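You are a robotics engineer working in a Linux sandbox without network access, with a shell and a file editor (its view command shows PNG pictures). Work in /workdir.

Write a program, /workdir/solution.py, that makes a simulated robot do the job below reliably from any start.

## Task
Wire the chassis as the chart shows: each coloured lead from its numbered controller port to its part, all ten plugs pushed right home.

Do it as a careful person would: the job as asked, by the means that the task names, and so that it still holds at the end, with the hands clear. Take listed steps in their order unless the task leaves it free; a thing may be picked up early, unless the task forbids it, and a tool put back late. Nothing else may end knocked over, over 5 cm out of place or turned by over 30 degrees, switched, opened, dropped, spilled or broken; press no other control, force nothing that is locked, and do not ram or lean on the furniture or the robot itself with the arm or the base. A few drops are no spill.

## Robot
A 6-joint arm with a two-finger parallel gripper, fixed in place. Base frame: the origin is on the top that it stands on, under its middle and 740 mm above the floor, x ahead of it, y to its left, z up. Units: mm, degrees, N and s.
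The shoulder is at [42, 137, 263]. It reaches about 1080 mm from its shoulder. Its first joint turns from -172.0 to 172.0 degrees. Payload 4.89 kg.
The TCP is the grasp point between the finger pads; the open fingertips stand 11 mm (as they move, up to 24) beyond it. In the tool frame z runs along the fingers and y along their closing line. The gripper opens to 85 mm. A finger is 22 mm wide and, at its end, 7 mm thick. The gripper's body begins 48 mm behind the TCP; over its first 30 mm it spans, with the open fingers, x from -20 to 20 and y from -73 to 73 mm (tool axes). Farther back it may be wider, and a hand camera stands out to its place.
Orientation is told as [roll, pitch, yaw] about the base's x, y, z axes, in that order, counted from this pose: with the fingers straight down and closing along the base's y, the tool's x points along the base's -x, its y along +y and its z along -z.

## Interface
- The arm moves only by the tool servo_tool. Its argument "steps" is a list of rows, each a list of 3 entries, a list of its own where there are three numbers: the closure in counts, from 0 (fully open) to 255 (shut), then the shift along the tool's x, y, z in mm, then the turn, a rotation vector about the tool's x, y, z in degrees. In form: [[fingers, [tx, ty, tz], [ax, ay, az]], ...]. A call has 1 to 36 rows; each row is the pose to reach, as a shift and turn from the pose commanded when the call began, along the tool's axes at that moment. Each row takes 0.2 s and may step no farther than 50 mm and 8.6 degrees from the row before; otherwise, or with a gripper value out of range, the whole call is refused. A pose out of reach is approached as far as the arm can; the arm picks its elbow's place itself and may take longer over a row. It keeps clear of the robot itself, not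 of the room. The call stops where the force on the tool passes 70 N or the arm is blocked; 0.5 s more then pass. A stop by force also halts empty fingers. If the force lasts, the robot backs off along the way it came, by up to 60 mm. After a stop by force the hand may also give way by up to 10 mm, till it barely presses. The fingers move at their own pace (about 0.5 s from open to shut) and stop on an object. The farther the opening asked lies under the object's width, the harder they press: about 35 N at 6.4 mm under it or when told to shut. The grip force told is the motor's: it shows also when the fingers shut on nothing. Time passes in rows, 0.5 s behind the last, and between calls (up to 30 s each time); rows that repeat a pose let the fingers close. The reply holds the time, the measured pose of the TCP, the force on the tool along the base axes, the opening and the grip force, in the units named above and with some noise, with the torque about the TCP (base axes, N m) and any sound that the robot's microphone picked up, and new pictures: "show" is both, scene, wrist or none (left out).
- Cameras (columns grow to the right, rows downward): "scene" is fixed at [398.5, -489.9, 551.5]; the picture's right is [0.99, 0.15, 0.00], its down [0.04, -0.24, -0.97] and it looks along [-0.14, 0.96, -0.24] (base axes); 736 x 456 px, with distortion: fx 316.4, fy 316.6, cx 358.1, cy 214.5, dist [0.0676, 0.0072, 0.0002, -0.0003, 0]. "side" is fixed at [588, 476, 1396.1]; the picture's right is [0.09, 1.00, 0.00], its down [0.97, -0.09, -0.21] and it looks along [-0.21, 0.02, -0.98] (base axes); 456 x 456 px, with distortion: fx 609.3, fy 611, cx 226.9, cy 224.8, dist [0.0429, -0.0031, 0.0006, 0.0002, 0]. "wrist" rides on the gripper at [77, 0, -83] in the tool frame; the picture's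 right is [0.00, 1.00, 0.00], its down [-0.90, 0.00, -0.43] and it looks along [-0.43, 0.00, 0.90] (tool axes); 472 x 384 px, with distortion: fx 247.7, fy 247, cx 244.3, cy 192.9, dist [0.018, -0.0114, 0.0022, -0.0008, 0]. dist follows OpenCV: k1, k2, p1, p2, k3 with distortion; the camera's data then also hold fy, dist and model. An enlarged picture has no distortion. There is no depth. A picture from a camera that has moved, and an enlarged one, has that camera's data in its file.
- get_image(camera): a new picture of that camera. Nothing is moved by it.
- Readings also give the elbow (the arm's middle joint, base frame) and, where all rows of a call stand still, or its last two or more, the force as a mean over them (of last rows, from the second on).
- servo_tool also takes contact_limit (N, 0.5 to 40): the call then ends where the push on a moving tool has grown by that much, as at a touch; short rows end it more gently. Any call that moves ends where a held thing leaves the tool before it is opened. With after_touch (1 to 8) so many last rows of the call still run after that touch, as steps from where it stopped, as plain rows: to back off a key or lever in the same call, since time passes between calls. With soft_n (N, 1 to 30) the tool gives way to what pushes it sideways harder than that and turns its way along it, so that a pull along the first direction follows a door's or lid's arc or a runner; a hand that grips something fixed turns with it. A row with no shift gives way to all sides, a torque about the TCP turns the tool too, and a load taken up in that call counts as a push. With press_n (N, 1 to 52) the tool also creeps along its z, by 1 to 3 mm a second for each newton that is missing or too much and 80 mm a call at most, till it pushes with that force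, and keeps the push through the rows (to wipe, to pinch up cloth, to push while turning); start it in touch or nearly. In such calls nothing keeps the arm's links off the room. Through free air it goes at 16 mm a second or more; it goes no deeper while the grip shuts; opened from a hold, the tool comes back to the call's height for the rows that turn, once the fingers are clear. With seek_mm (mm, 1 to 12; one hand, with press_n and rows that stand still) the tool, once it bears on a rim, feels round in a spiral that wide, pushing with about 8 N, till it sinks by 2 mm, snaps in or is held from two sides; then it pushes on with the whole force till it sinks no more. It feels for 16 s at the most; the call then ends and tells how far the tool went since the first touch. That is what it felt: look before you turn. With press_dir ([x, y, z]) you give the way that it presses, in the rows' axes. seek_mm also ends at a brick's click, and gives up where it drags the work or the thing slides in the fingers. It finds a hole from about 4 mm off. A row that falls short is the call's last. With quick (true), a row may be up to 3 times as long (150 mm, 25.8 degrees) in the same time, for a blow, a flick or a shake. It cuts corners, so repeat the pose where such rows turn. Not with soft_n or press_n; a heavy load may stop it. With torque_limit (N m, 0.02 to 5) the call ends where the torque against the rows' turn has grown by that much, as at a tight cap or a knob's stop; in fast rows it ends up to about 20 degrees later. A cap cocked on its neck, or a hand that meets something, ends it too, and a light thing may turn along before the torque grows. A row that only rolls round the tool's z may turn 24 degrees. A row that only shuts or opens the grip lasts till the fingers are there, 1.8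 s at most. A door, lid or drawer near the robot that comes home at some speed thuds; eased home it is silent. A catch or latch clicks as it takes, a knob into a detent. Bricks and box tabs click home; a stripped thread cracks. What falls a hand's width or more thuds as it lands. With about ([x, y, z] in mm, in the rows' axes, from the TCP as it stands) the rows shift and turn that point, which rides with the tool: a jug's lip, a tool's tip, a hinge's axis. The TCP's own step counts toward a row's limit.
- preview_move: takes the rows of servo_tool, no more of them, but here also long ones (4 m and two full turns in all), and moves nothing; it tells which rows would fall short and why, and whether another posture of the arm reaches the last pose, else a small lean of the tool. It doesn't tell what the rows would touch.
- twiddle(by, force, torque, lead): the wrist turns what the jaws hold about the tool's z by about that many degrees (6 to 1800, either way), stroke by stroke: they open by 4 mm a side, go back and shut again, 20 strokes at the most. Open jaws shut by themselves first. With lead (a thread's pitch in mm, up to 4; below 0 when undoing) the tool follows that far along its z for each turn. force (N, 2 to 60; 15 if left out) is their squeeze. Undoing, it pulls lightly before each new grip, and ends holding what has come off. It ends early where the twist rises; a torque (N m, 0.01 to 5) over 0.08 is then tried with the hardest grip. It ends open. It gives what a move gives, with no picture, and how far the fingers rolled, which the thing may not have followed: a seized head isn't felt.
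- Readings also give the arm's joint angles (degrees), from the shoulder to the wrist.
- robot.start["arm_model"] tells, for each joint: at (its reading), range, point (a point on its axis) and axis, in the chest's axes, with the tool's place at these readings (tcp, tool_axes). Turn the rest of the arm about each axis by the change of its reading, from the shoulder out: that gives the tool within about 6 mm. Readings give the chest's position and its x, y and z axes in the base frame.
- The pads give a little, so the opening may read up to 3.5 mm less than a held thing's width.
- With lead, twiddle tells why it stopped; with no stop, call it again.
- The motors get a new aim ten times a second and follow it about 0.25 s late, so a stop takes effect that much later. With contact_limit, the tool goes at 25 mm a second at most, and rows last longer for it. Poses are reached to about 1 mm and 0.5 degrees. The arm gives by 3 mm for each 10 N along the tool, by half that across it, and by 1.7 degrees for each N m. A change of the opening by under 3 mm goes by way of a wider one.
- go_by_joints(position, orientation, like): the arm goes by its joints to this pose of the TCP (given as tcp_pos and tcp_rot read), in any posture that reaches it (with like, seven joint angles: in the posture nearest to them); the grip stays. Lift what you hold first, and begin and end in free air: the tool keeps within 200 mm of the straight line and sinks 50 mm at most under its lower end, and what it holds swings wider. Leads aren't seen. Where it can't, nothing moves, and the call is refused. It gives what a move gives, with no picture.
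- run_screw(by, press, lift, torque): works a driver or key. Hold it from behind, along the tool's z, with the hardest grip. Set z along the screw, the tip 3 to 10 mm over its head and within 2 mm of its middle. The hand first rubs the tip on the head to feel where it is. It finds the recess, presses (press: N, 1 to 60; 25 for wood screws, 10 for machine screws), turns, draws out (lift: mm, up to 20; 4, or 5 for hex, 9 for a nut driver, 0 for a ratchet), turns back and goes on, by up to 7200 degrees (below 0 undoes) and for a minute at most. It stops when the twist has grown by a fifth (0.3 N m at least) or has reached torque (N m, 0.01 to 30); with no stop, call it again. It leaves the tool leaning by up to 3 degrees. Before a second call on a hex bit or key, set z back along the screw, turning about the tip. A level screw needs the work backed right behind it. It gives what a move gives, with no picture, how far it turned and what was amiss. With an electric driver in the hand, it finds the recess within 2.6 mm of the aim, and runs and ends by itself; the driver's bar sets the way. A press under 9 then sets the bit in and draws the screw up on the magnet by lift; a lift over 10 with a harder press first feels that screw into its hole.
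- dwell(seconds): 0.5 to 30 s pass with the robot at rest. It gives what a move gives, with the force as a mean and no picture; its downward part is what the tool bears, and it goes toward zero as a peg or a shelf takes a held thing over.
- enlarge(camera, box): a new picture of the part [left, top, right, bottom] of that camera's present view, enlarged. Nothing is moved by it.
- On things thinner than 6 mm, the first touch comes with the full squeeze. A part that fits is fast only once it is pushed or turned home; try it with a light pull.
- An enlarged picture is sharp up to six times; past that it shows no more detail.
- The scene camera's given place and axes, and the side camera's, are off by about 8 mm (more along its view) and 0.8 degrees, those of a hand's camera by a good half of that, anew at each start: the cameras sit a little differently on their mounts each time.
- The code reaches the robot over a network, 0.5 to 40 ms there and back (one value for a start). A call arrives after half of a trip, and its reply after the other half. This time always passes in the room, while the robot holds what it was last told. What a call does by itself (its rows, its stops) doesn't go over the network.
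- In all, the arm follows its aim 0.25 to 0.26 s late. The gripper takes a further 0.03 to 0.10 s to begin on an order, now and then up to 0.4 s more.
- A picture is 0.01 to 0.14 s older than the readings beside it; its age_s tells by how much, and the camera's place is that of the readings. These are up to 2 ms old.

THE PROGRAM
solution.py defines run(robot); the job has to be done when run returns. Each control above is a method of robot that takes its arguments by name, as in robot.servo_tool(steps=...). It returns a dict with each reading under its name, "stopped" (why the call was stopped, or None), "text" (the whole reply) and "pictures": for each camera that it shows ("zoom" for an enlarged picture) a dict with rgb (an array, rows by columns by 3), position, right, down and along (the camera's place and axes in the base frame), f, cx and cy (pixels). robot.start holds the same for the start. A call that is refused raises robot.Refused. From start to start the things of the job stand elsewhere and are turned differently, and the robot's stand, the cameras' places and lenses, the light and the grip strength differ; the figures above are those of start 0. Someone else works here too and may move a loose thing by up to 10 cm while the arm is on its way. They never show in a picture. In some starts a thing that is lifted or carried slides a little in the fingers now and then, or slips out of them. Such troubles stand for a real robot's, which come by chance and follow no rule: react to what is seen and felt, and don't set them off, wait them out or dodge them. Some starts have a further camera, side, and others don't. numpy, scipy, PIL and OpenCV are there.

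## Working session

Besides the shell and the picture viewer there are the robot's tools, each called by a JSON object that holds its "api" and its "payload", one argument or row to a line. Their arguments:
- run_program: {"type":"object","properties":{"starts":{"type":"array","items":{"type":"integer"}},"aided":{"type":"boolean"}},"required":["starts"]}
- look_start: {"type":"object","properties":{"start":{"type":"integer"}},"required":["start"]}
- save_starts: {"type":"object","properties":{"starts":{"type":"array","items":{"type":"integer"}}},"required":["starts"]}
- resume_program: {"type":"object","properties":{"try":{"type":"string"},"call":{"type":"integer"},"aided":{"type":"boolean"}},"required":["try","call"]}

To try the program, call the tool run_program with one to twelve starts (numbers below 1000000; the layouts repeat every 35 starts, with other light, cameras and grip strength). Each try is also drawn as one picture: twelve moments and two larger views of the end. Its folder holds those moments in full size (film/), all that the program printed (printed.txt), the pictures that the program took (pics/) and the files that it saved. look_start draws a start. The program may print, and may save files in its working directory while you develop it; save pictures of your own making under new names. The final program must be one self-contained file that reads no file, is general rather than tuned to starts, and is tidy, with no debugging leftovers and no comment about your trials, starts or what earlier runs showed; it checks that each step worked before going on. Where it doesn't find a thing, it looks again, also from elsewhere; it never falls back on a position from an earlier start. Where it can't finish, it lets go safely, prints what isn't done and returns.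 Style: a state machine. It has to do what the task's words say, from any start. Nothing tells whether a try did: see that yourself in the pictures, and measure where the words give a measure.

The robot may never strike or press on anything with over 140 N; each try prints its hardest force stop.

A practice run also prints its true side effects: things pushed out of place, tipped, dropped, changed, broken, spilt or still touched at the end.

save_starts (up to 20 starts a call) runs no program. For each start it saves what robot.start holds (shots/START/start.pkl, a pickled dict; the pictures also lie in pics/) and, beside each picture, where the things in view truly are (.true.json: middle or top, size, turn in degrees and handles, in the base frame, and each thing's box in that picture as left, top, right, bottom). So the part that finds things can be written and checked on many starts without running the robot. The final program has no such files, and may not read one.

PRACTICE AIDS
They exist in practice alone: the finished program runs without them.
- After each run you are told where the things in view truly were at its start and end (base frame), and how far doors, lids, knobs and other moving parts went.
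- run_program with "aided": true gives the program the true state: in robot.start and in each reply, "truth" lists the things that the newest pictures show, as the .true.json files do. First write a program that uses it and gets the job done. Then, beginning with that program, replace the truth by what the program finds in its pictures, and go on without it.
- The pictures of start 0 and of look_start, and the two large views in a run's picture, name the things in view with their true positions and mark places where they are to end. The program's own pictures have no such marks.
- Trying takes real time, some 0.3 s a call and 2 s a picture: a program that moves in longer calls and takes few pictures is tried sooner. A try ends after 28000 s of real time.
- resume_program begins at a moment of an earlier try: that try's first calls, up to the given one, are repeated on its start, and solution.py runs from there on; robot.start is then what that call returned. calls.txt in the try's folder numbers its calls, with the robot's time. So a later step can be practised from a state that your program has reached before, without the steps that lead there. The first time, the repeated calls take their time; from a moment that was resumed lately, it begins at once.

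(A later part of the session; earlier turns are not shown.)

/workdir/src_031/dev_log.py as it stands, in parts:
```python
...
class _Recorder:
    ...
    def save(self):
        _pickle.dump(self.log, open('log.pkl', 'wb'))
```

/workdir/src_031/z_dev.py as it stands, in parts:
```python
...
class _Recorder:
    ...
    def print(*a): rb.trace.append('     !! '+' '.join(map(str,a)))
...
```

View /workdir/runs/032_start627114/film.png

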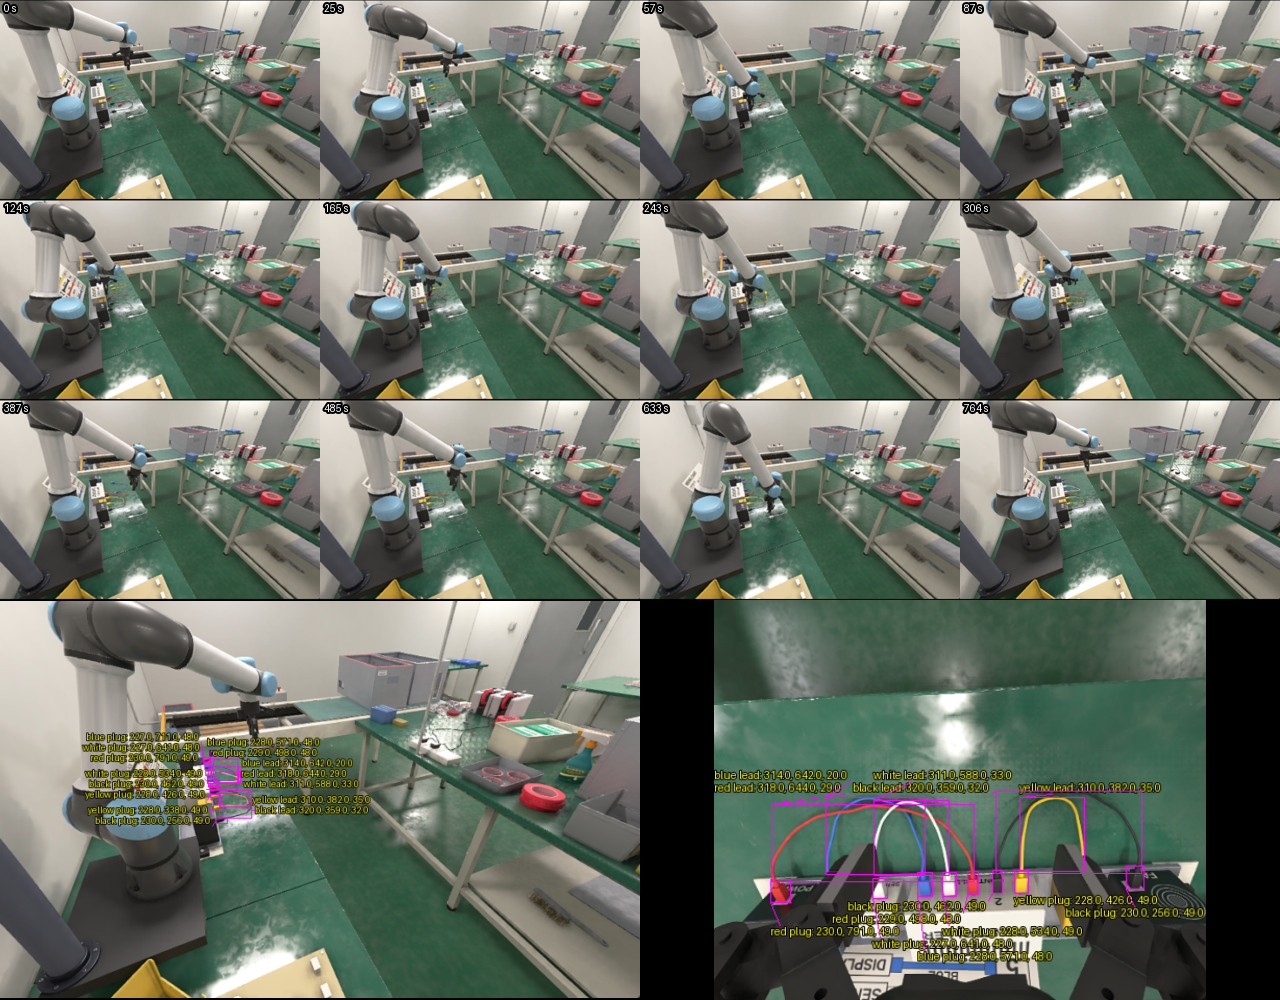

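{"api": "run_program", "payload": {
  "starts": [120456,661732,289474,18540,842091,252062,471619,324060,212342,881718,450169,186530]
}}

```text
start 120456: the program ran to its end; ended at 702 s after 384 calls; force stops 0; side effects: none; picture: runs/033_start120456/film.png
truly, at the start (base frame, mm): yellow lead middle [405.0, 714.0, 3.0]; yellow plug middle [332.0, 658.0, 7.0], turned 105.0 degrees; yellow plug middle [314.0, 725.0, 7.0], turned 105.0 degrees; black lead middle [439.0, 423.0, 3.0]; black plug middle [329.0, 387.0, 7.0], turned 80.0 degrees; black plug middle [348.0, 496.0, 7.0], turned 80.0 degrees; red lead middle [360.0, 548.0, 3.0]; red plug middle [248.0, 465.0, 7.0], turned 91.0 degrees; red plug middle [245.0, 625.0, 7.0], turned 91.0 degrees; white lead middle [401.0, 171.0, 3.0]; white plug middle [307.0, 164.0, 7.0], turned 73.0 degrees; white plug middle [327.0, 231.0, 7.0], turned 73.0 degrees; blue lead middle [375.0, 874.0, 3.0]; blue plug middle [285.0, 821.0, 7.0], turned 98.0 degrees; blue plug middle [274.0, 900.0, 7.0], turned 98.0 degrees
truly, at the end (base frame, mm): yellow lead middle [310.0, 382.0, 35.0]; yellow plug middle [228.0, 338.0, 49.0], turned 90.0 degrees; yellow plug middle [228.0, 426.0, 49.0], turned 90.0 degrees; black lead middle [320.0, 360.0, 31.0]; black plug middle [230.0, 256.0, 49.0], turned 91.0 degrees; black plug middle [230.0, 462.0, 49.0], turned 90.0 degrees; red lead middle [316.0, 641.0, 23.0]; red plug middle [229.0, 498.0, 49.0], turned 90.0 degrees; red plug middle [230.0, 790.0, 49.0], turned 89.0 degrees; white lead middle [311.0, 586.0, 32.0]; white plug middle [228.0, 534.0, 49.0], turned 89.0 degrees; white plug middle [227.0, 641.0, 48.0], turned 90.0 degrees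; blue lead middle [319.0, 640.0, 35.0]; blue plug middle [228.0, 570.0, 49.0], turned 91.0 degrees; blue plug middle [228.0, 710.0, 49.0], turned 88.0 degrees
red plug for 3: it is not right home
All ten plugs are home.

start 661732: the program ran to its end; ended at 654 s after 357 calls; force stops 0; side effects: none; picture: runs/033_start661732/film.png
truly, at the start (base frame, mm): yellow lead middle [417.0, 669.0, 3.0]; yellow plug middle [326.0, 658.0, 7.0], turned 75.0 degrees; yellow plug middle [344.0, 726.0, 7.0], turned 75.0 degrees; black lead middle [374.0, 441.0, 3.0]; black plug middle [270.0, 389.0, 7.0], turned 88.0 degrees; black plug middle [274.0, 499.0, 7.0], turned 88.0 degrees; red lead middle [403.0, 508.0, 4.0]; red plug middle [293.0, 423.0, 7.0], turned 92.0 degrees; red plug middle [286.0, 583.0, 7.0], turned 93.0 degrees; white lead middle [451.0, 189.0, 3.0]; white plug middle [359.0, 167.0, 7.0], turned 82.0 degrees; white plug middle [369.0, 236.0, 7.0], turned 82.0 degrees; blue lead middle [395.0, 804.0, 3.0]; blue plug middle [291.0, 813.0, 7.0], turned 62.0 degrees; blue plug middle [328.0, 884.0, 7.0], turned 63.0 degrees; wiring chart middle [-72.0, 531.0, 133.0], turned 89.0 degrees
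truly, at the end (base frame, mm): yellow lead middle [310.0, 382.0, 34.0]; yellow plug middle [228.0, 338.0, 49.0], turned 90.0 degrees; yellow plug middle [228.0, 426.0, 49.0], turned 90.0 degrees; black lead middle [319.0, 359.0, 30.0]; black plug middle [229.0, 256.0, 48.0], turned 90.0 degrees; black plug middle [229.0, 462.0, 48.0], turned 90.0 degrees; red lead middle [317.0, 644.0, 25.0]; red plug middle [229.0, 498.0, 48.0], turned 91.0 degrees; red plug middle [229.0, 791.0, 49.0], turned 89.0 degrees; white lead middle [310.0, 588.0, 30.0]; white plug middle [228.0, 534.0, 49.0], turned 90.0 degrees; white plug middle [228.0, 641.0, 48.0], turned 90.0 degrees; blue lead middle [317.0, 640.0, 31.0]; blue plug middle [228.0, 570.0, 49.0], turned 90.0 degrees; blue plug middle [228.0, 711.0, 49.0], turned 90.0 degrees
All ten plugs are home.

start 289474: the program ran to its end; ended at 670 s after 359 calls; force stops 0; side effects: none; picture: runs/033_start289474/film.png
truly, at the start (base frame, mm): yellow lead middle [380.0, 713.0, 3.0]; yellow plug middle [304.0, 661.0, 7.0], turned 102.0 degrees; yellow plug middle [290.0, 730.0, 7.0], turned 102.0 degrees; black lead middle [406.0, 333.0, 3.0]; black plug middle [300.0, 287.0, 7.0], turned 85.0 degrees; black plug middle [309.0, 396.0, 7.0], turned 85.0 degrees; red lead middle [427.0, 520.0, 3.0]; red plug middle [317.0, 435.0, 7.0], turned 92.0 degrees; red plug middle [310.0, 595.0, 7.0], turned 92.0 degrees; white lead middle [353.0, 175.0, 3.0]; white plug middle [267.0, 135.0, 7.0], turned 93.0 degrees; white plug middle [263.0, 205.0, 7.0], turned 93.0 degrees; blue lead middle [376.0, 840.0, 3.0]; blue plug middle [274.0, 819.0, 7.0], turned 79.0 degrees; blue plug middle [289.0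, 898.0, 7.0], turned 79.0 degrees
truly, at the end (base frame, mm): yellow lead middle [310.0, 382.0, 35.0]; yellow plug middle [228.0, 338.0, 49.0], turned 90.0 degrees; yellow plug middle [228.0, 426.0, 49.0], turned 90.0 degrees; black lead middle [319.0, 359.0, 32.0]; black plug middle [230.0, 256.0, 49.0], turned 90.0 degrees; black plug middle [229.0, 462.0, 49.0], turned 90.0 degrees; red lead middle [317.0, 644.0, 24.0]; red plug middle [230.0, 498.0, 48.0], turned 90.0 degrees; red plug middle [229.0, 791.0, 48.0], turned 89.0 degrees; white lead middle [312.0, 586.0, 37.0]; white plug middle [228.0, 534.0, 49.0], turned 89.0 degrees; white plug middle [228.0, 640.0, 48.0], turned 89.0 degrees; blue lead middle [319.0, 640.0, 37.0]; blue plug middle [228.0, 570.0, 49.0], turned 90.0 degrees; blue plug middle [228.0, 711.0, 49.0], turned 90.0 degrees
white plug for SENSOR: it is not right home
All ten plugs are home.

start 18540: the program ran to its end; ended at 635 s after 349 calls; force stops 0; side effects: none; picture: runs/033_start18540/film.png
truly, at the start (base frame, mm): yellow lead middle [373.0, 732.0, 3.0]; yellow plug middle [316.0, 659.0, 7.0], turned 120.0 degrees; yellow plug middle [282.0, 720.0, 7.0], turned 120.0 degrees; black lead middle [399.0, 349.0, 3.0]; black plug middle [292.0, 296.0, 7.0], turned 94.0 degrees; black plug middle [300.0, 405.0, 7.0], turned 88.0 degrees; red lead middle [378.0, 489.0, 3.0]; red plug middle [246.0, 446.0, 7.0], turned 75.0 degrees; red plug middle [292.0, 598.0, 7.0], turned 73.0 degrees; white lead middle [438.0, 173.0, 3.0]; white plug middle [343.0, 178.0, 7.0], turned 66.0 degrees; white plug middle [372.0, 242.0, 7.0], turned 66.0 degrees; blue lead middle [452.0, 829.0, 3.0]; blue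 plug middle [356.0, 790.0, 7.0], turned 90.0 degrees; blue plug middle [356.0, 870.0, 7.0], turned 90.0 degrees; wiring chart middle [-49.0, 527.0, 133.0], turned 90.0 degrees
truly, at the end (base frame, mm): yellow lead middle [310.0, 383.0, 34.0]; yellow plug middle [228.0, 338.0, 49.0], turned 90.0 degrees; yellow plug middle [228.0, 426.0, 49.0], turned 90.0 degrees; black lead middle [319.0, 358.0, 29.0]; black plug middle [229.0, 256.0, 49.0], turned 90.0 degrees; black plug middle [229.0, 462.0, 49.0], turned 88.0 degrees; red lead middle [318.0, 644.0, 27.0]; red plug middle [230.0, 498.0, 49.0], turned 90.0 degrees; red plug middle [229.0, 791.0, 49.0], turned 90.0 degrees; white lead middle [311.0, 588.0, 33.0]; white plug middle [228.0, 534.0, 49.0], turned 90.0 degrees; white plug middle [227.0, 641.0, 48.0], turned 90.0 degrees; blue lead middle [319.0, 640.0, 35.0]; blue plug middle [228.0, 570.0, 49.0], turned 90.0 degrees; blue plug middle [228.0, 711.0, 49.0], turned 89.0 degrees
All ten plugs are home.

start 842091: the program ran to its end; ended at 649 s after 364 calls; force stops 0; side effects: none; picture: runs/033_start842091/film.png
truly, at the start (base frame, mm): yellow lead middle [369.0, 606.0, 3.0]; yellow plug middle [287.0, 563.0, 7.0], turned 96.0 degrees; yellow plug middle [281.0, 633.0, 7.0], turned 96.0 degrees; black lead middle [349.0, 333.0, 3.0]; black plug middle [245.0, 281.0, 7.0], turned 88.0 degrees; black plug middle [248.0, 391.0, 7.0], turned 89.0 degrees; red lead middle [430.0, 454.0, 4.0]; red plug middle [323.0, 366.0, 7.0], turned 95.0 degrees; red plug middle [311.0, 525.0, 7.0], turned 94.0 degrees; white lead middle [436.0, 243.0, 3.0]; white plug middle [342.0, 234.0, 7.0], turned 73.0 degrees; white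 plug middle [362.0, 301.0, 7.0], turned 73.0 degrees; blue lead middle [353.0, 723.0, 3.0]; blue plug middle [251.0, 706.0, 7.0], turned 77.0 degrees; blue plug middle [269.0, 784.0, 7.0], turned 77.0 degrees; wiring chart middle [-41.0, 467.0, 133.0], turned 83.0 degrees
truly, at the end (base frame, mm): yellow lead middle [310.0, 383.0, 34.0]; yellow plug middle [228.0, 338.0, 48.0], turned 91.0 degrees; yellow plug middle [228.0, 426.0, 49.0], turned 90.0 degrees; black lead middle [319.0, 358.0, 30.0]; black plug middle [230.0, 256.0, 49.0], turned 91.0 degrees; black plug middle [230.0, 462.0, 48.0], turned 89.0 degrees; red lead middle [319.0, 644.0, 31.0]; red plug middle [230.0, 498.0, 48.0], turned 90.0 degrees; red plug middle [229.0, 791.0, 49.0], turned 89.0 degrees; white lead middle [312.0, 587.0, 35.0]; white plug middle [228.0, 534.0, 49.0], turned 90.0 degrees; white plug middle [227.0, 641.0, 48.0], turned 90.0 degrees; blue lead middle [316.0, 642.0, 28.0]; blue plug middle [228.0, 570.0, 48.0], turned 91.0 degrees; blue plug middle [227.0, 711.0, 48.0], turned 91.0 degrees
All ten plugs are home.

start 252062: the program ran to its end; ended at 650 s after 370 calls; force stops 0; side effects: none; picture: runs/033_start252062/film.png
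truly, at the start (base frame, mm): yellow lead middle [396.0, 665.0, 3.0]; yellow plug middle [310.0, 634.0, 7.0], turned 88.0 degrees; yellow plug middle [313.0, 704.0, 7.0], turned 88.0 degrees; black lead middle [397.0, 362.0, 3.0]; black plug middle [317.0, 278.0, 7.0], turned 108.0 degrees; black plug middle [283.0, 383.0, 7.0], turned 107.0 degrees; red lead middle [418.0, 498.0, 3.0]; red plug middle [293.0, 434.0, 7.0], turned 85.0 degrees; red plug middle [317.0, 591.0, 7.0], turned 81.0 degrees; white lead middle [367.0, 112.0, 3.0]; white plug middle [274.0, 133.0, 7.0], turned 56.0 degrees; white plug middle [314.0, 191.0, 7.0], turned 56.0 degrees; blue lead middle [370.0, 768.0, 3.0]; blue plug middle [267.0, 780.0, 7.0], turned 61.0 degrees; blue plug middle [305.0, 850.0, 7.0], turned 61.0 degrees; wiring chart middle [-59.0, 465.0, 133.0], turned 95.0 degrees
truly, at the end (base frame, mm): yellow lead middle [310.0, 382.0, 35.0]; yellow plug middle [228.0, 338.0, 49.0], turned 91.0 degrees; yellow plug middle [228.0, 426.0, 49.0], turned 90.0 degrees; black lead middle [319.0, 359.0, 32.0]; black plug middle [230.0, 256.0, 49.0], turned 90.0 degrees; black plug middle [230.0, 462.0, 49.0], turned 90.0 degrees; red lead middle [316.0, 642.0, 23.0]; red plug middle [230.0, 498.0, 49.0], turned 90.0 degrees; red plug middle [229.0, 791.0, 49.0], turned 89.0 degrees; white lead middle [313.0, 587.0, 40.0]; white plug middle [228.0, 534.0, 49.0], turned 90.0 degrees; white plug middle [228.0, 641.0, 49.0], turned 90.0 degrees; blue lead middle [319.0, 641.0, 34.0]; blue plug middle [228.0, 570.0, 48.0], turned 91.0 degrees; blue plug middle [228.0, 711.0, 49.0], turned 90.0 degrees
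All ten plugs are home.

start 471619: the program ran to its end; ended at 689 s after 380 calls; force stops 0; side effects: none; picture: runs/033_start471619/film.png
truly, at the start (base frame, mm): yellow lead middle [362.0, 654.0, 3.0]; yellow plug middle [270.0, 651.0, 7.0], turned 70.0 degrees; yellow plug middle [294.0, 716.0, 7.0], turned 70.0 degrees; black lead middle [382.0, 416.0, 3.0]; black plug middle [281.0, 359.0, 7.0], turned 91.0 degrees; black plug middle [279.0, 469.0, 7.0], turned 91.0 degrees; red lead middle [431.0, 535.0, 4.0]; red plug middle [341.0, 429.0, 7.0], turned 104.0 degrees; red plug middle [301.0, 584.0, 7.0], turned 104.0 degrees; white lead middle [392.0, 129.0, 3.0]; white plug middle [299.0, 142.0, 7.0], turned 61.0 degrees; white plug middle [333.0, 203.0, 7.0], turned 61.0 degrees; blue lead middle [499.0, 801.0, 2.0]; blue plug middle [413.0, 744.0, 7.0], turned 101.0 degrees; blue plug middle [398.0, 823.0, 7.0], turned 101.0 degrees
truly, at the end (base frame, mm): yellow lead middle [309.0, 382.0, 34.0]; yellow plug middle [227.0, 338.0, 49.0], turned 90.0 degrees; yellow plug middle [227.0, 426.0, 49.0], turned 90.0 degrees; black lead middle [318.0, 359.0, 31.0]; black plug middle [228.0, 256.0, 48.0], turned 90.0 degrees; black plug middle [228.0, 462.0, 49.0], turned 90.0 degrees; red lead middle [317.0, 645.0, 27.0]; red plug middle [229.0, 498.0, 49.0], turned 91.0 degrees; red plug middle [228.0, 791.0, 49.0], turned 90.0 degrees; white lead middle [311.0, 588.0, 37.0]; white plug middle [227.0, 534.0, 49.0], turned 91.0 degrees; white plug middle [226.0, 641.0, 48.0], turned 90.0 degrees; blue lead middle [318.0, 641.0, 38.0]; blue plug middle [227.0, 570.0, 48.0], turned 91.0 degrees; blue plug middle [227.0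, 711.0, 49.0], turned 89.0 degrees
red plug for 3: it is not right home
All ten plugs are home.

start 324060: the program ran to its end; ended at 702 s after 389 calls; force stops 0; side effects: none; picture: runs/033_start324060/film.png
truly, at the start (base frame, mm): yellow lead middle [382.0, 674.0, 3.0]; yellow plug middle [297.0, 638.0, 7.0], turned 91.0 degrees; yellow plug middle [296.0, 708.0, 7.0], turned 91.0 degrees; black lead middle [388.0, 355.0, 4.0]; black plug middle [292.0, 291.0, 7.0], turned 96.0 degrees; black plug middle [281.0, 400.0, 7.0], turned 96.0 degrees; red lead middle [393.0, 365.0, 3.0]; red plug middle [255.0, 346.0, 7.0], turned 63.0 degrees; red plug middle [329.0, 488.0, 7.0], turned 63.0 degrees; white lead middle [369.0, 132.0, 3.0]; white plug middle [275.0, 123.0, 7.0], turned 74.0 degrees; white plug middle [295.0, 190.0, 7.0], turned 74.0 degrees; blue lead middle [353.0, 892.0, 3.0]; blue plug middle [271.0, 829.0, 7.0], turned 105.0 degrees; blue plug middle [250.0, 906.0, 7.0], turned 105.0 degrees
truly, at the end (base frame, mm): yellow lead middle [309.0, 382.0, 32.0]; yellow plug middle [228.0, 338.0, 49.0], turned 90.0 degrees; yellow plug middle [228.0, 426.0, 49.0], turned 90.0 degrees; black lead middle [310.0, 381.0, 34.0]; black plug middle [230.0, 256.0, 48.0], turned 92.0 degrees; black plug middle [229.0, 462.0, 48.0], turned 90.0 degrees; red lead middle [296.0, 617.0, 30.0]; red plug middle [230.0, 498.0, 49.0], turned 89.0 degrees; red plug middle [229.0, 790.0, 48.0], turned 87.0 degrees; white lead middle [312.0, 588.0, 37.0]; white plug middle [227.0, 534.0, 48.0], turned 90.0 degrees; white plug middle [228.0, 641.0, 48.0], turned 89.0 degrees; blue lead middle [319.0, 640.0, 37.0]; blue plug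 middle [228.0, 570.0, 49.0], turned 90.0 degrees; blue plug middle [227.0, 711.0, 49.0], turned 90.0 degrees
black plug for 2: it is not right home
All ten plugs are home.

start 212342: the program ran to its end; ended at 649 s after 349 calls; force stops 0; side effects: none; picture: runs/033_start212342/film.png
truly, at the start (base frame, mm): yellow lead middle [435.0, 682.0, 3.0]; yellow plug middle [352.0, 643.0, 7.0], turned 93.0 degrees; yellow plug middle [348.0, 713.0, 7.0], turned 93.0 degrees; black lead middle [464.0, 400.0, 3.0]; black plug middle [355.0, 360.0, 7.0], turned 82.0 degrees; black plug middle [371.0, 469.0, 7.0], turned 82.0 degrees; red lead middle [375.0, 526.0, 3.0]; red plug middle [307.0, 456.0, 7.0], turned 113.0 degrees; red plug middle [246.0, 604.0, 7.0], turned 113.0 degrees; white lead middle [445.0, 237.0, 3.0]; white plug middle [366.0, 185.0, 7.0], turned 102.0 degrees; white plug middle [352.0, 254.0, 7.0], turned 102.0 degrees; blue lead middle [428.0, 776.0, 3.0]; blue plug middle [324.0, 781.0, 7.0], turned 65.0 degrees; blue plug middle [358.0, 853.0, 7.0], turned 65.0 degrees; wiring chart middle [-28.0, 553.0, 133.0], turned 87.0 degrees
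truly, at the end (base frame, mm): yellow lead middle [311.0, 382.0, 36.0]; yellow plug middle [228.0, 338.0, 49.0], turned 90.0 degrees; yellow plug middle [228.0, 426.0, 49.0], turned 90.0 degrees; black lead middle [320.0, 359.0, 31.0]; black plug middle [229.0, 256.0, 48.0], turned 91.0 degrees; black plug middle [230.0, 462.0, 49.0], turned 90.0 degrees; red lead middle [304.0, 628.0, 23.0]; red plug middle [230.0, 498.0, 48.0], turned 91.0 degrees; red plug middle [230.0, 791.0, 49.0], turned 90.0 degrees; white lead middle [311.0, 587.0, 32.0]; white plug middle [228.0, 534.0, 48.0], turned 89.0 degrees; white plug middle [228.0, 641.0, 49.0], turned 90.0 degrees; blue lead middle [319.0, 641.0, 35.0]; blue plug middle [228.0, 570.0, 49.0], turned 90.0 degrees; blue plug middle [228.0, 711.0, 49.0], turned 90.0 degrees
All ten plugs are home.

start 881718: the program ran to its end; ended at 653 s after 366 calls; force stops 0; side effects: none; picture: runs/033_start881718/film.png
truly, at the start (base frame, mm): yellow lead middle [375.0, 656.0, 3.0]; yellow plug middle [285.0, 635.0, 7.0], turned 81.0 degrees; yellow plug middle [296.0, 704.0, 7.0], turned 81.0 degrees; black lead middle [443.0, 323.0, 3.0]; black plug middle [339.0, 273.0, 7.0], turned 87.0 degrees; black plug middle [344.0, 383.0, 7.0], turned 87.0 degrees; red lead middle [397.0, 493.0, 3.0]; red plug middle [277.0, 424.0, 7.0], turned 85.0 degrees; red plug middle [292.0, 583.0, 7.0], turned 85.0 degrees; white lead middle [419.0, 195.0, 3.0]; white plug middle [331.0, 162.0, 7.0], turned 88.0 degrees; white plug middle [332.0, 232.0, 7.0], turned 89.0 degrees; blue lead middle [451.0, 782.0, 3.0]; blue plug middle [351.0, 752.0, 7.0], turned 84.0 degrees; blue plug middle [359.0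, 832.0, 7.0], turned 84.0 degrees
truly, at the end (base frame, mm): yellow lead middle [310.0, 383.0, 35.0]; yellow plug middle [228.0, 338.0, 49.0], turned 90.0 degrees; yellow plug middle [228.0, 426.0, 49.0], turned 90.0 degrees; black lead middle [319.0, 359.0, 31.0]; black plug middle [229.0, 256.0, 49.0], turned 90.0 degrees; black plug middle [230.0, 462.0, 49.0], turned 90.0 degrees; red lead middle [317.0, 644.0, 26.0]; red plug middle [229.0, 498.0, 48.0], turned 90.0 degrees; red plug middle [229.0, 791.0, 49.0], turned 90.0 degrees; white lead middle [311.0, 587.0, 32.0]; white plug middle [228.0, 534.0, 49.0], turned 90.0 degrees; white plug middle [227.0, 641.0, 49.0], turned 90.0 degrees; blue lead middle [319.0, 640.0, 35.0]; blue plug middle [228.0, 570.0, 49.0], turned 90.0 degrees; blue plug middle [228.0, 711.0, 49.0], turned 90.0 degrees
All ten plugs are home.

start 450169: the program ran to its end; ended at 630 s after 347 calls; force stops 0; side effects: none; picture: runs/033_start450169/film.png
truly, at the start (base frame, mm): yellow lead middle [356.0, 699.0, 3.0]; yellow plug middle [285.0, 640.0, 7.0], turned 108.0 degrees; yellow plug middle [264.0, 707.0, 7.0], turned 108.0 degrees; black lead middle [443.0, 366.0, 3.0]; black plug middle [352.0, 295.0, 7.0], turned 100.0 degrees; black plug middle [334.0, 403.0, 7.0], turned 100.0 degrees; red lead middle [415.0, 514.0, 3.0]; red plug middle [298.0, 438.0, 7.0], turned 88.0 degrees; red plug middle [304.0, 598.0, 7.0], turned 88.0 degrees; white lead middle [431.0, 160.0, 3.0]; white plug middle [337.0, 170.0, 7.0], turned 62.0 degrees; white plug middle [369.0, 232.0, 7.0], turned 62.0 degrees; blue lead middle [465.0, 817.0, 3.0]; blue plug middle [374.0, 766.0, 7.0], turned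 97.0 degrees; blue plug middle [365.0, 846.0, 7.0], turned 97.0 degrees
truly, at the end (base frame, mm): yellow lead middle [310.0, 383.0, 35.0]; yellow plug middle [228.0, 338.0, 49.0], turned 90.0 degrees; yellow plug middle [228.0, 426.0, 49.0], turned 90.0 degrees; black lead middle [319.0, 359.0, 32.0]; black plug middle [230.0, 256.0, 49.0], turned 90.0 degrees; black plug middle [230.0, 462.0, 49.0], turned 90.0 degrees; red lead middle [318.0, 644.0, 27.0]; red plug middle [230.0, 498.0, 49.0], turned 90.0 degrees; red plug middle [229.0, 791.0, 49.0], turned 90.0 degrees; white lead middle [311.0, 587.0, 32.0]; white plug middle [228.0, 534.0, 49.0], turned 89.0 degrees; white plug middle [228.0, 641.0, 49.0], turned 90.0 degrees; blue lead middle [319.0, 641.0, 36.0]; blue plug middle [228.0, 570.0, 49.0], turned 90.0 degrees; blue plug middle [228.0, 711.0, 49.0], turned 90.0 degrees
All ten plugs are home.

start 186530: the program ran to its end; ended at 683 s after 361 calls; force stops 0; side effects: none; picture: runs/033_start186530/film.png
truly, at the start (base frame, mm): yellow lead middle [362.0, 633.0, 6.0]; yellow plug middle [273.0, 651.0, 7.0], turned 56.0 degrees; yellow plug middle [310.0, 710.0, 7.0], turned 57.0 degrees; black lead middle [423.0, 414.0, 3.0]; black plug middle [311.0, 386.0, 7.0], turned 76.0 degrees; black plug middle [338.0, 493.0, 7.0], turned 76.0 degrees; red lead middle [398.0, 513.0, 5.0]; red plug middle [289.0, 426.0, 7.0], turned 93.0 degrees; red plug middle [281.0, 581.0, 8.0], turned 98.0 degrees; white lead middle [348.0, 280.0, 3.0]; white plug middle [260.0, 246.0, 7.0], turned 89.0 degrees; white plug middle [261.0, 316.0, 7.0], turned 90.0 degrees; blue lead middle [380.0, 859.0, 3.0]; blue plug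 middle [300.0, 793.0, 7.0], turned 107.0 degrees; blue plug middle [277.0, 870.0, 7.0], turned 107.0 degrees
truly, at the end (base frame, mm): yellow lead middle [308.0, 382.0, 32.0]; yellow plug middle [227.0, 338.0, 49.0], turned 90.0 degrees; yellow plug middle [227.0, 426.0, 49.0], turned 90.0 degrees; black lead middle [319.0, 359.0, 33.0]; black plug middle [229.0, 256.0, 49.0], turned 91.0 degrees; black plug middle [228.0, 462.0, 49.0], turned 90.0 degrees; red lead middle [317.0, 644.0, 29.0]; red plug middle [228.0, 498.0, 49.0], turned 90.0 degrees; red plug middle [228.0, 791.0, 49.0], turned 89.0 degrees; white lead middle [308.0, 582.0, 29.0]; white plug middle [227.0, 534.0, 49.0], turned 90.0 degrees; white plug middle [226.0, 642.0, 48.0], turned 92.0 degrees; blue lead middle [318.0, 641.0, 35.0]; blue plug middle [227.0, 570.0, 49.0], turned 90.0 degrees; blue plug middle [226.0, 711.0, 49.0], turned 90.0 degrees
All ten plugs are home.
```

View /workdir/runs/033_start324060/film.png

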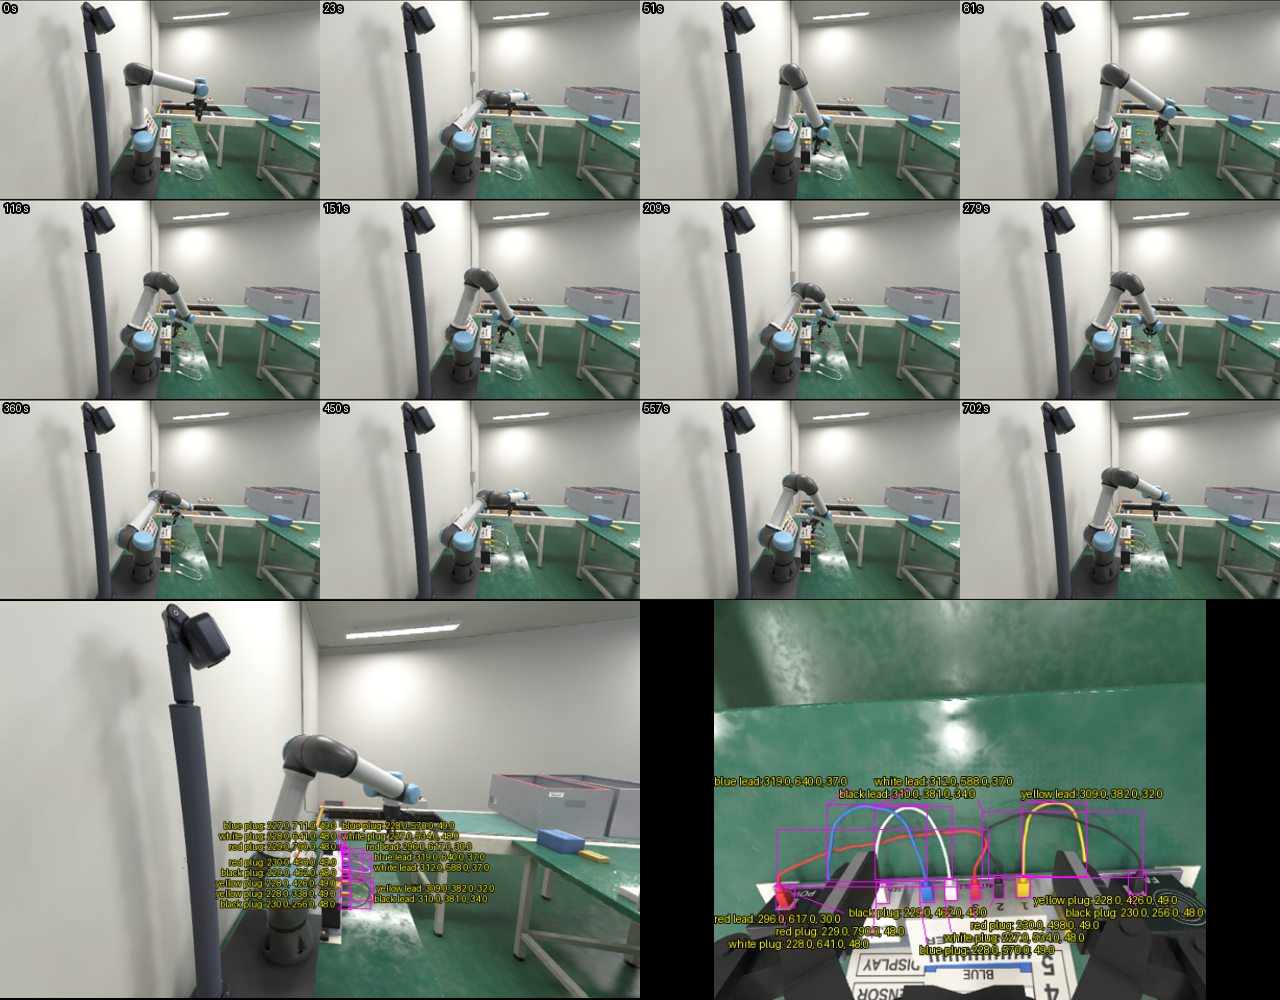

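View /workdir/runs/033_start212342/film.png

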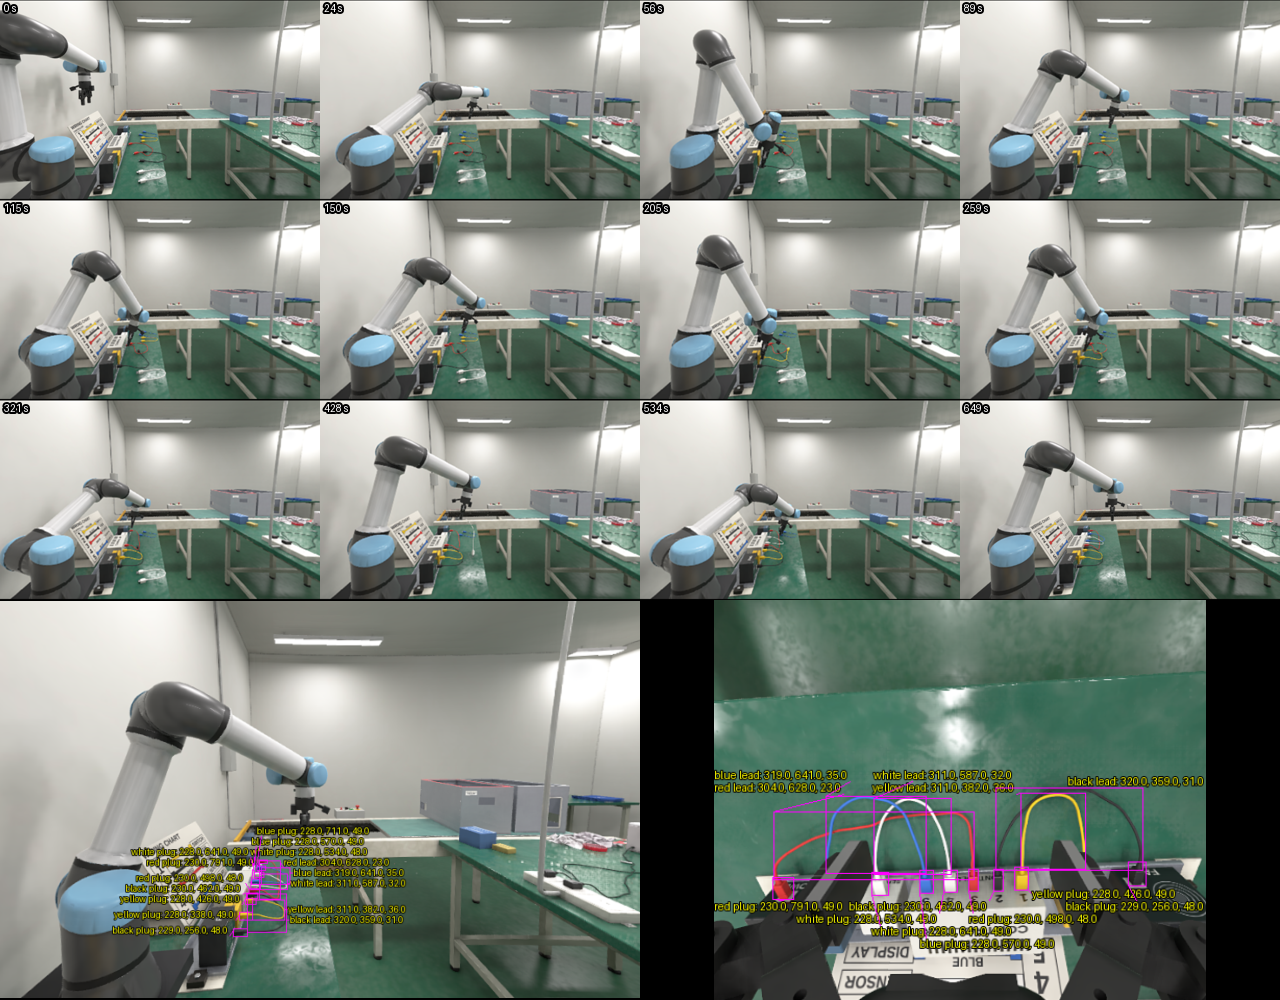

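```bash
cd /workdir; ls runs/033_start324060 runs/033_start324060/film; ls runs/033_start324060/pics | head -20; ls runs/033_start324060/pics | tail -8; for r in runs/032_* runs/033_*; do echo "$r: $(tr '\n' '|' < $r/printed.txt)"; done
```

```text
runs/033_start324060:
calls.txt
film
film.png
pics
printed.txt
solution.py

runs/033_start324060/film:
00_0s.png
01_23s.png
02_51s.png
03_81s.png
04_116s.png
05_151s.png
06_209s.png
07_279s.png
08_360s.png
09_450s.png
10_557s.png
11_702s.png
000_scene.json
000_scene.png
000_side.json
000_side.png
000_wrist.json
000_wrist.png
004_wrist.json
004_wrist.png
006_wrist.json
006_wrist.png
008_wrist.json
008_wrist.png
011_wrist.json
011_wrist.png
013_wrist.json
013_wrist.png
015_wrist.json
015_wrist.png
019_zoom.json
019_zoom.png
426_zoom.json
426_zoom.png
428_zoom.json
428_zoom.png
430_zoom.json
430_zoom.png
432_zoom.json
432_zoom.png
runs/032_start133323: All ten plugs are home.|
runs/032_start183372: All ten plugs are home.|
runs/032_start286279: All ten plugs are home.|
runs/032_start289104: All ten plugs are home.|
runs/032_start429881: All ten plugs are home.|
runs/032_start440176: white plug for SENSOR: it is not right home|All ten plugs are home.|
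runs/032_start537495: All ten plugs are home.|
runs/032_start541463: red plug for 3: it is not right home|All ten plugs are home.|
runs/032_start627114: blue plug for 5: it did not go home|red plug for POWER: the fingers met something|All ten plugs are home.|
runs/032_start62971: All ten plugs are home.|
runs/032_start747780: All ten plugs are home.|
runs/032_start893413: white plug for 4: it is not right home|All ten plugs are home.|
runs/033_start120456: red plug for 3: it is not right home|All ten plugs are home.|
runs/033_start18540: All ten plugs are home.|
runs/033_start186530: All ten plugs are home.|
runs/033_start212342: All ten plugs are home.|
runs/033_start252062: All ten plugs are home.|
runs/033_start289474: white plug for SENSOR: it is not right home|All ten plugs are home.|
runs/033_start324060: black plug for 2: it is not right home|All ten plugs are home.|
runs/033_start450169: All ten plugs are home.|
runs/033_start471619: red plug for 3: it is not right home|All ten plugs are home.|
runs/033_start661732: All ten plugs are home.|
runs/033_start842091: All ten plugs are home.|
runs/033_start881718: All ten plugs are home.|
```

```bash
cd /workdir; sed -n 1,45p runs/033_start324060/calls.txt | cut -c1-140; ls runs/033_start324060/pics | grep png | head -24 | tr '\n' ' '; grep -n "chart" solution.py | head -40
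```

```text
1 3.8 s servo_tool
2 7.1 s servo_tool
3 7.1 s get_image
4 9.4 s servo_tool
5 9.4 s get_image
6 11.4 s servo_tool
7 11.4 s get_image
8 13.2 s servo_tool
9 13.3 s get_image
10 15.1 s servo_tool
11 15.1 s get_image
12 17.3 s servo_tool
13 17.3 s get_image
14 18.3 s servo_tool
15 20.6 s servo_tool
16 20.7 s enlarge
17 23.3 s servo_tool
18 23.3 s get_image
19 25.6 s servo_tool
20 25.6 s get_image
21 28.0 s servo_tool
22 28.1 s get_image
23 30.3 s servo_tool
24 30.4 s enlarge
25 31.7 s servo_tool
26 31.8 s enlarge
27 33.1 s servo_tool
28 33.1 s enlarge
29 37.1 s servo_tool
30 37.8 s servo_tool
31 38.6 s servo_tool
32 39.3 s servo_tool
33 42.1 s servo_tool
34 43.4 s servo_tool
35 44.8 s servo_tool
36 51.4 s servo_tool
37 52.1 s servo_tool
38 52.8 s servo_tool
39 54.4 s servo_tool
40 57.9 s servo_tool
41 59.8 s servo_tool
42 61.0 s servo_tool
43 62.3 s servo_tool
44 64.2 s servo_tool
45 69.0 s servo_tool
000_scene.png 000_side.png 000_wrist.png 004_wrist.png 006_wrist.png 008_wrist.png 011_wrist.png 013_wrist.png 015_wrist.png 019_zoom.png 021_wrist.png 024_wrist.png 026_wrist.png 029_zoom.png 031_zoom.png 033_zoom.png 058_zoom.png 062_wrist.png 064_wrist.png 066_wrist.png 069_zoom.png 071_zoom.png 073_zoom.png 096_zoom.png 1:"""Wire the chassis as its chart shows.
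1188:# ------------------------------------------------------------------ the chart
1194:def chart_bars(shade):
1195:    """The ends of the leads drawn on the chart, but for the white one: {colour: (left, right)}, or None."""
1250:def read_chart(rgb):
1251:    """The chart's rows as (port, colour, part), from an upright picture; None unless they are plain to read."""
1255:    bars = chart_bars(shade)
1289:# The camera's places for reading the chart, before the chassis, along it and up, and the zoom.
1465:        """Read from the chart, which stands behind the chassis, which lead joins which port and part."""
1470:            rows = view and read_chart(view.rgb[::-1, ::-1])
1476:        print("The chart could not be read.")
```

```bash
cd /workdir; python3 - <<'E'
import glob
from PIL import Image, ImageDraw
runs=sorted(glob.glob('runs/032_*')+glob.glob('runs/033_*'))
W,H=330,270
sheet=Image.new('RGB',(6*W,4*H))
for i,r in enumerate(runs):
    z=sorted(glob.glob(r+'/pics/*_zoom.png'))[0]
    im=Image.open(z).convert('RGB').rotate(180).resize((W,H),Image.LANCZOS)
    ImageDraw.Draw(im).text((3,3),r[5:],fill=(255,0,255))
    sheet.paste(im,((i%6)*W,(i//6)*H))
sheet.save('/tmp/charts.png')
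E
for r in runs/032_* runs/033_*; do md5sum < $r/solution.py; done | sort | uniq -c; md5sum solution.py; grep -nE "open\(|imwrite|pickle|truth|np\.(save|load)" solution.py
```

```text
     24 e9bfcbf0d251b664f079239c54f64959  -
e9bfcbf0d251b664f079239c54f64959  solution.py
```

View /tmp/charts.png

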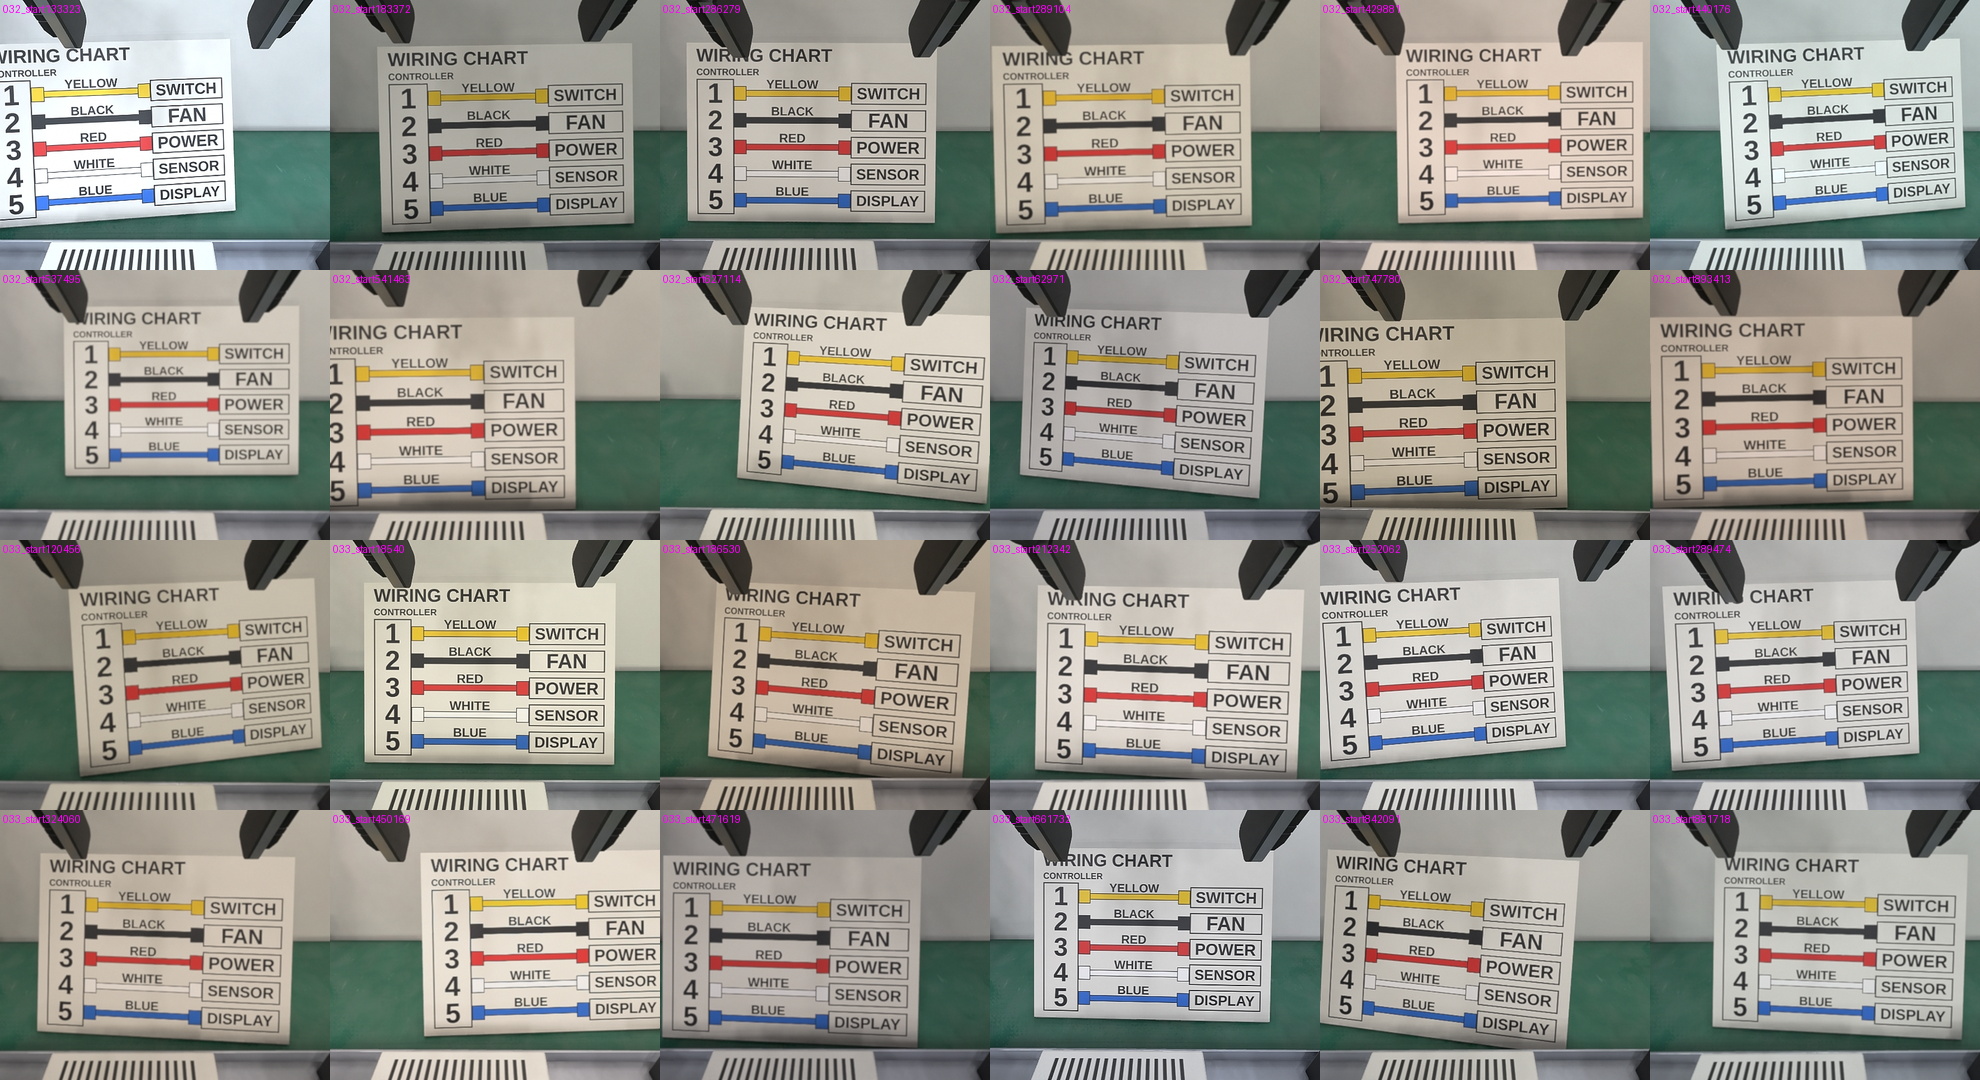

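```bash
cd /workdir; python3 - <<'E'
import glob,random
done={int(r.split('start')[1])%35 for r in glob.glob('runs/032_*')+glob.glob('runs/033_*')}
used={int(''.join(c for c in r.split('start')[1].split('_')[0] if c.isdigit())) for r in glob.glob('runs/*start*')}|{int(r.split('/')[1]) for r in glob.glob('shots/*') if r.split('/')[1].isdigit()}
left=[k for k in range(35) if k not in done]
random.seed(2212)
out=[]
for k in left:
    while True:
        n=35*random.randrange(100,28000)+k
        if n not in used: out.append(n);break
print(len(done),left,out)
E
```

```text
24 [1, 2, 9, 10, 12, 17, 18, 20, 23, 28, 31] [592656, 231737, 234824, 489660, 412452, 847052, 88218, 723190, 494363, 724808, 319931]
```

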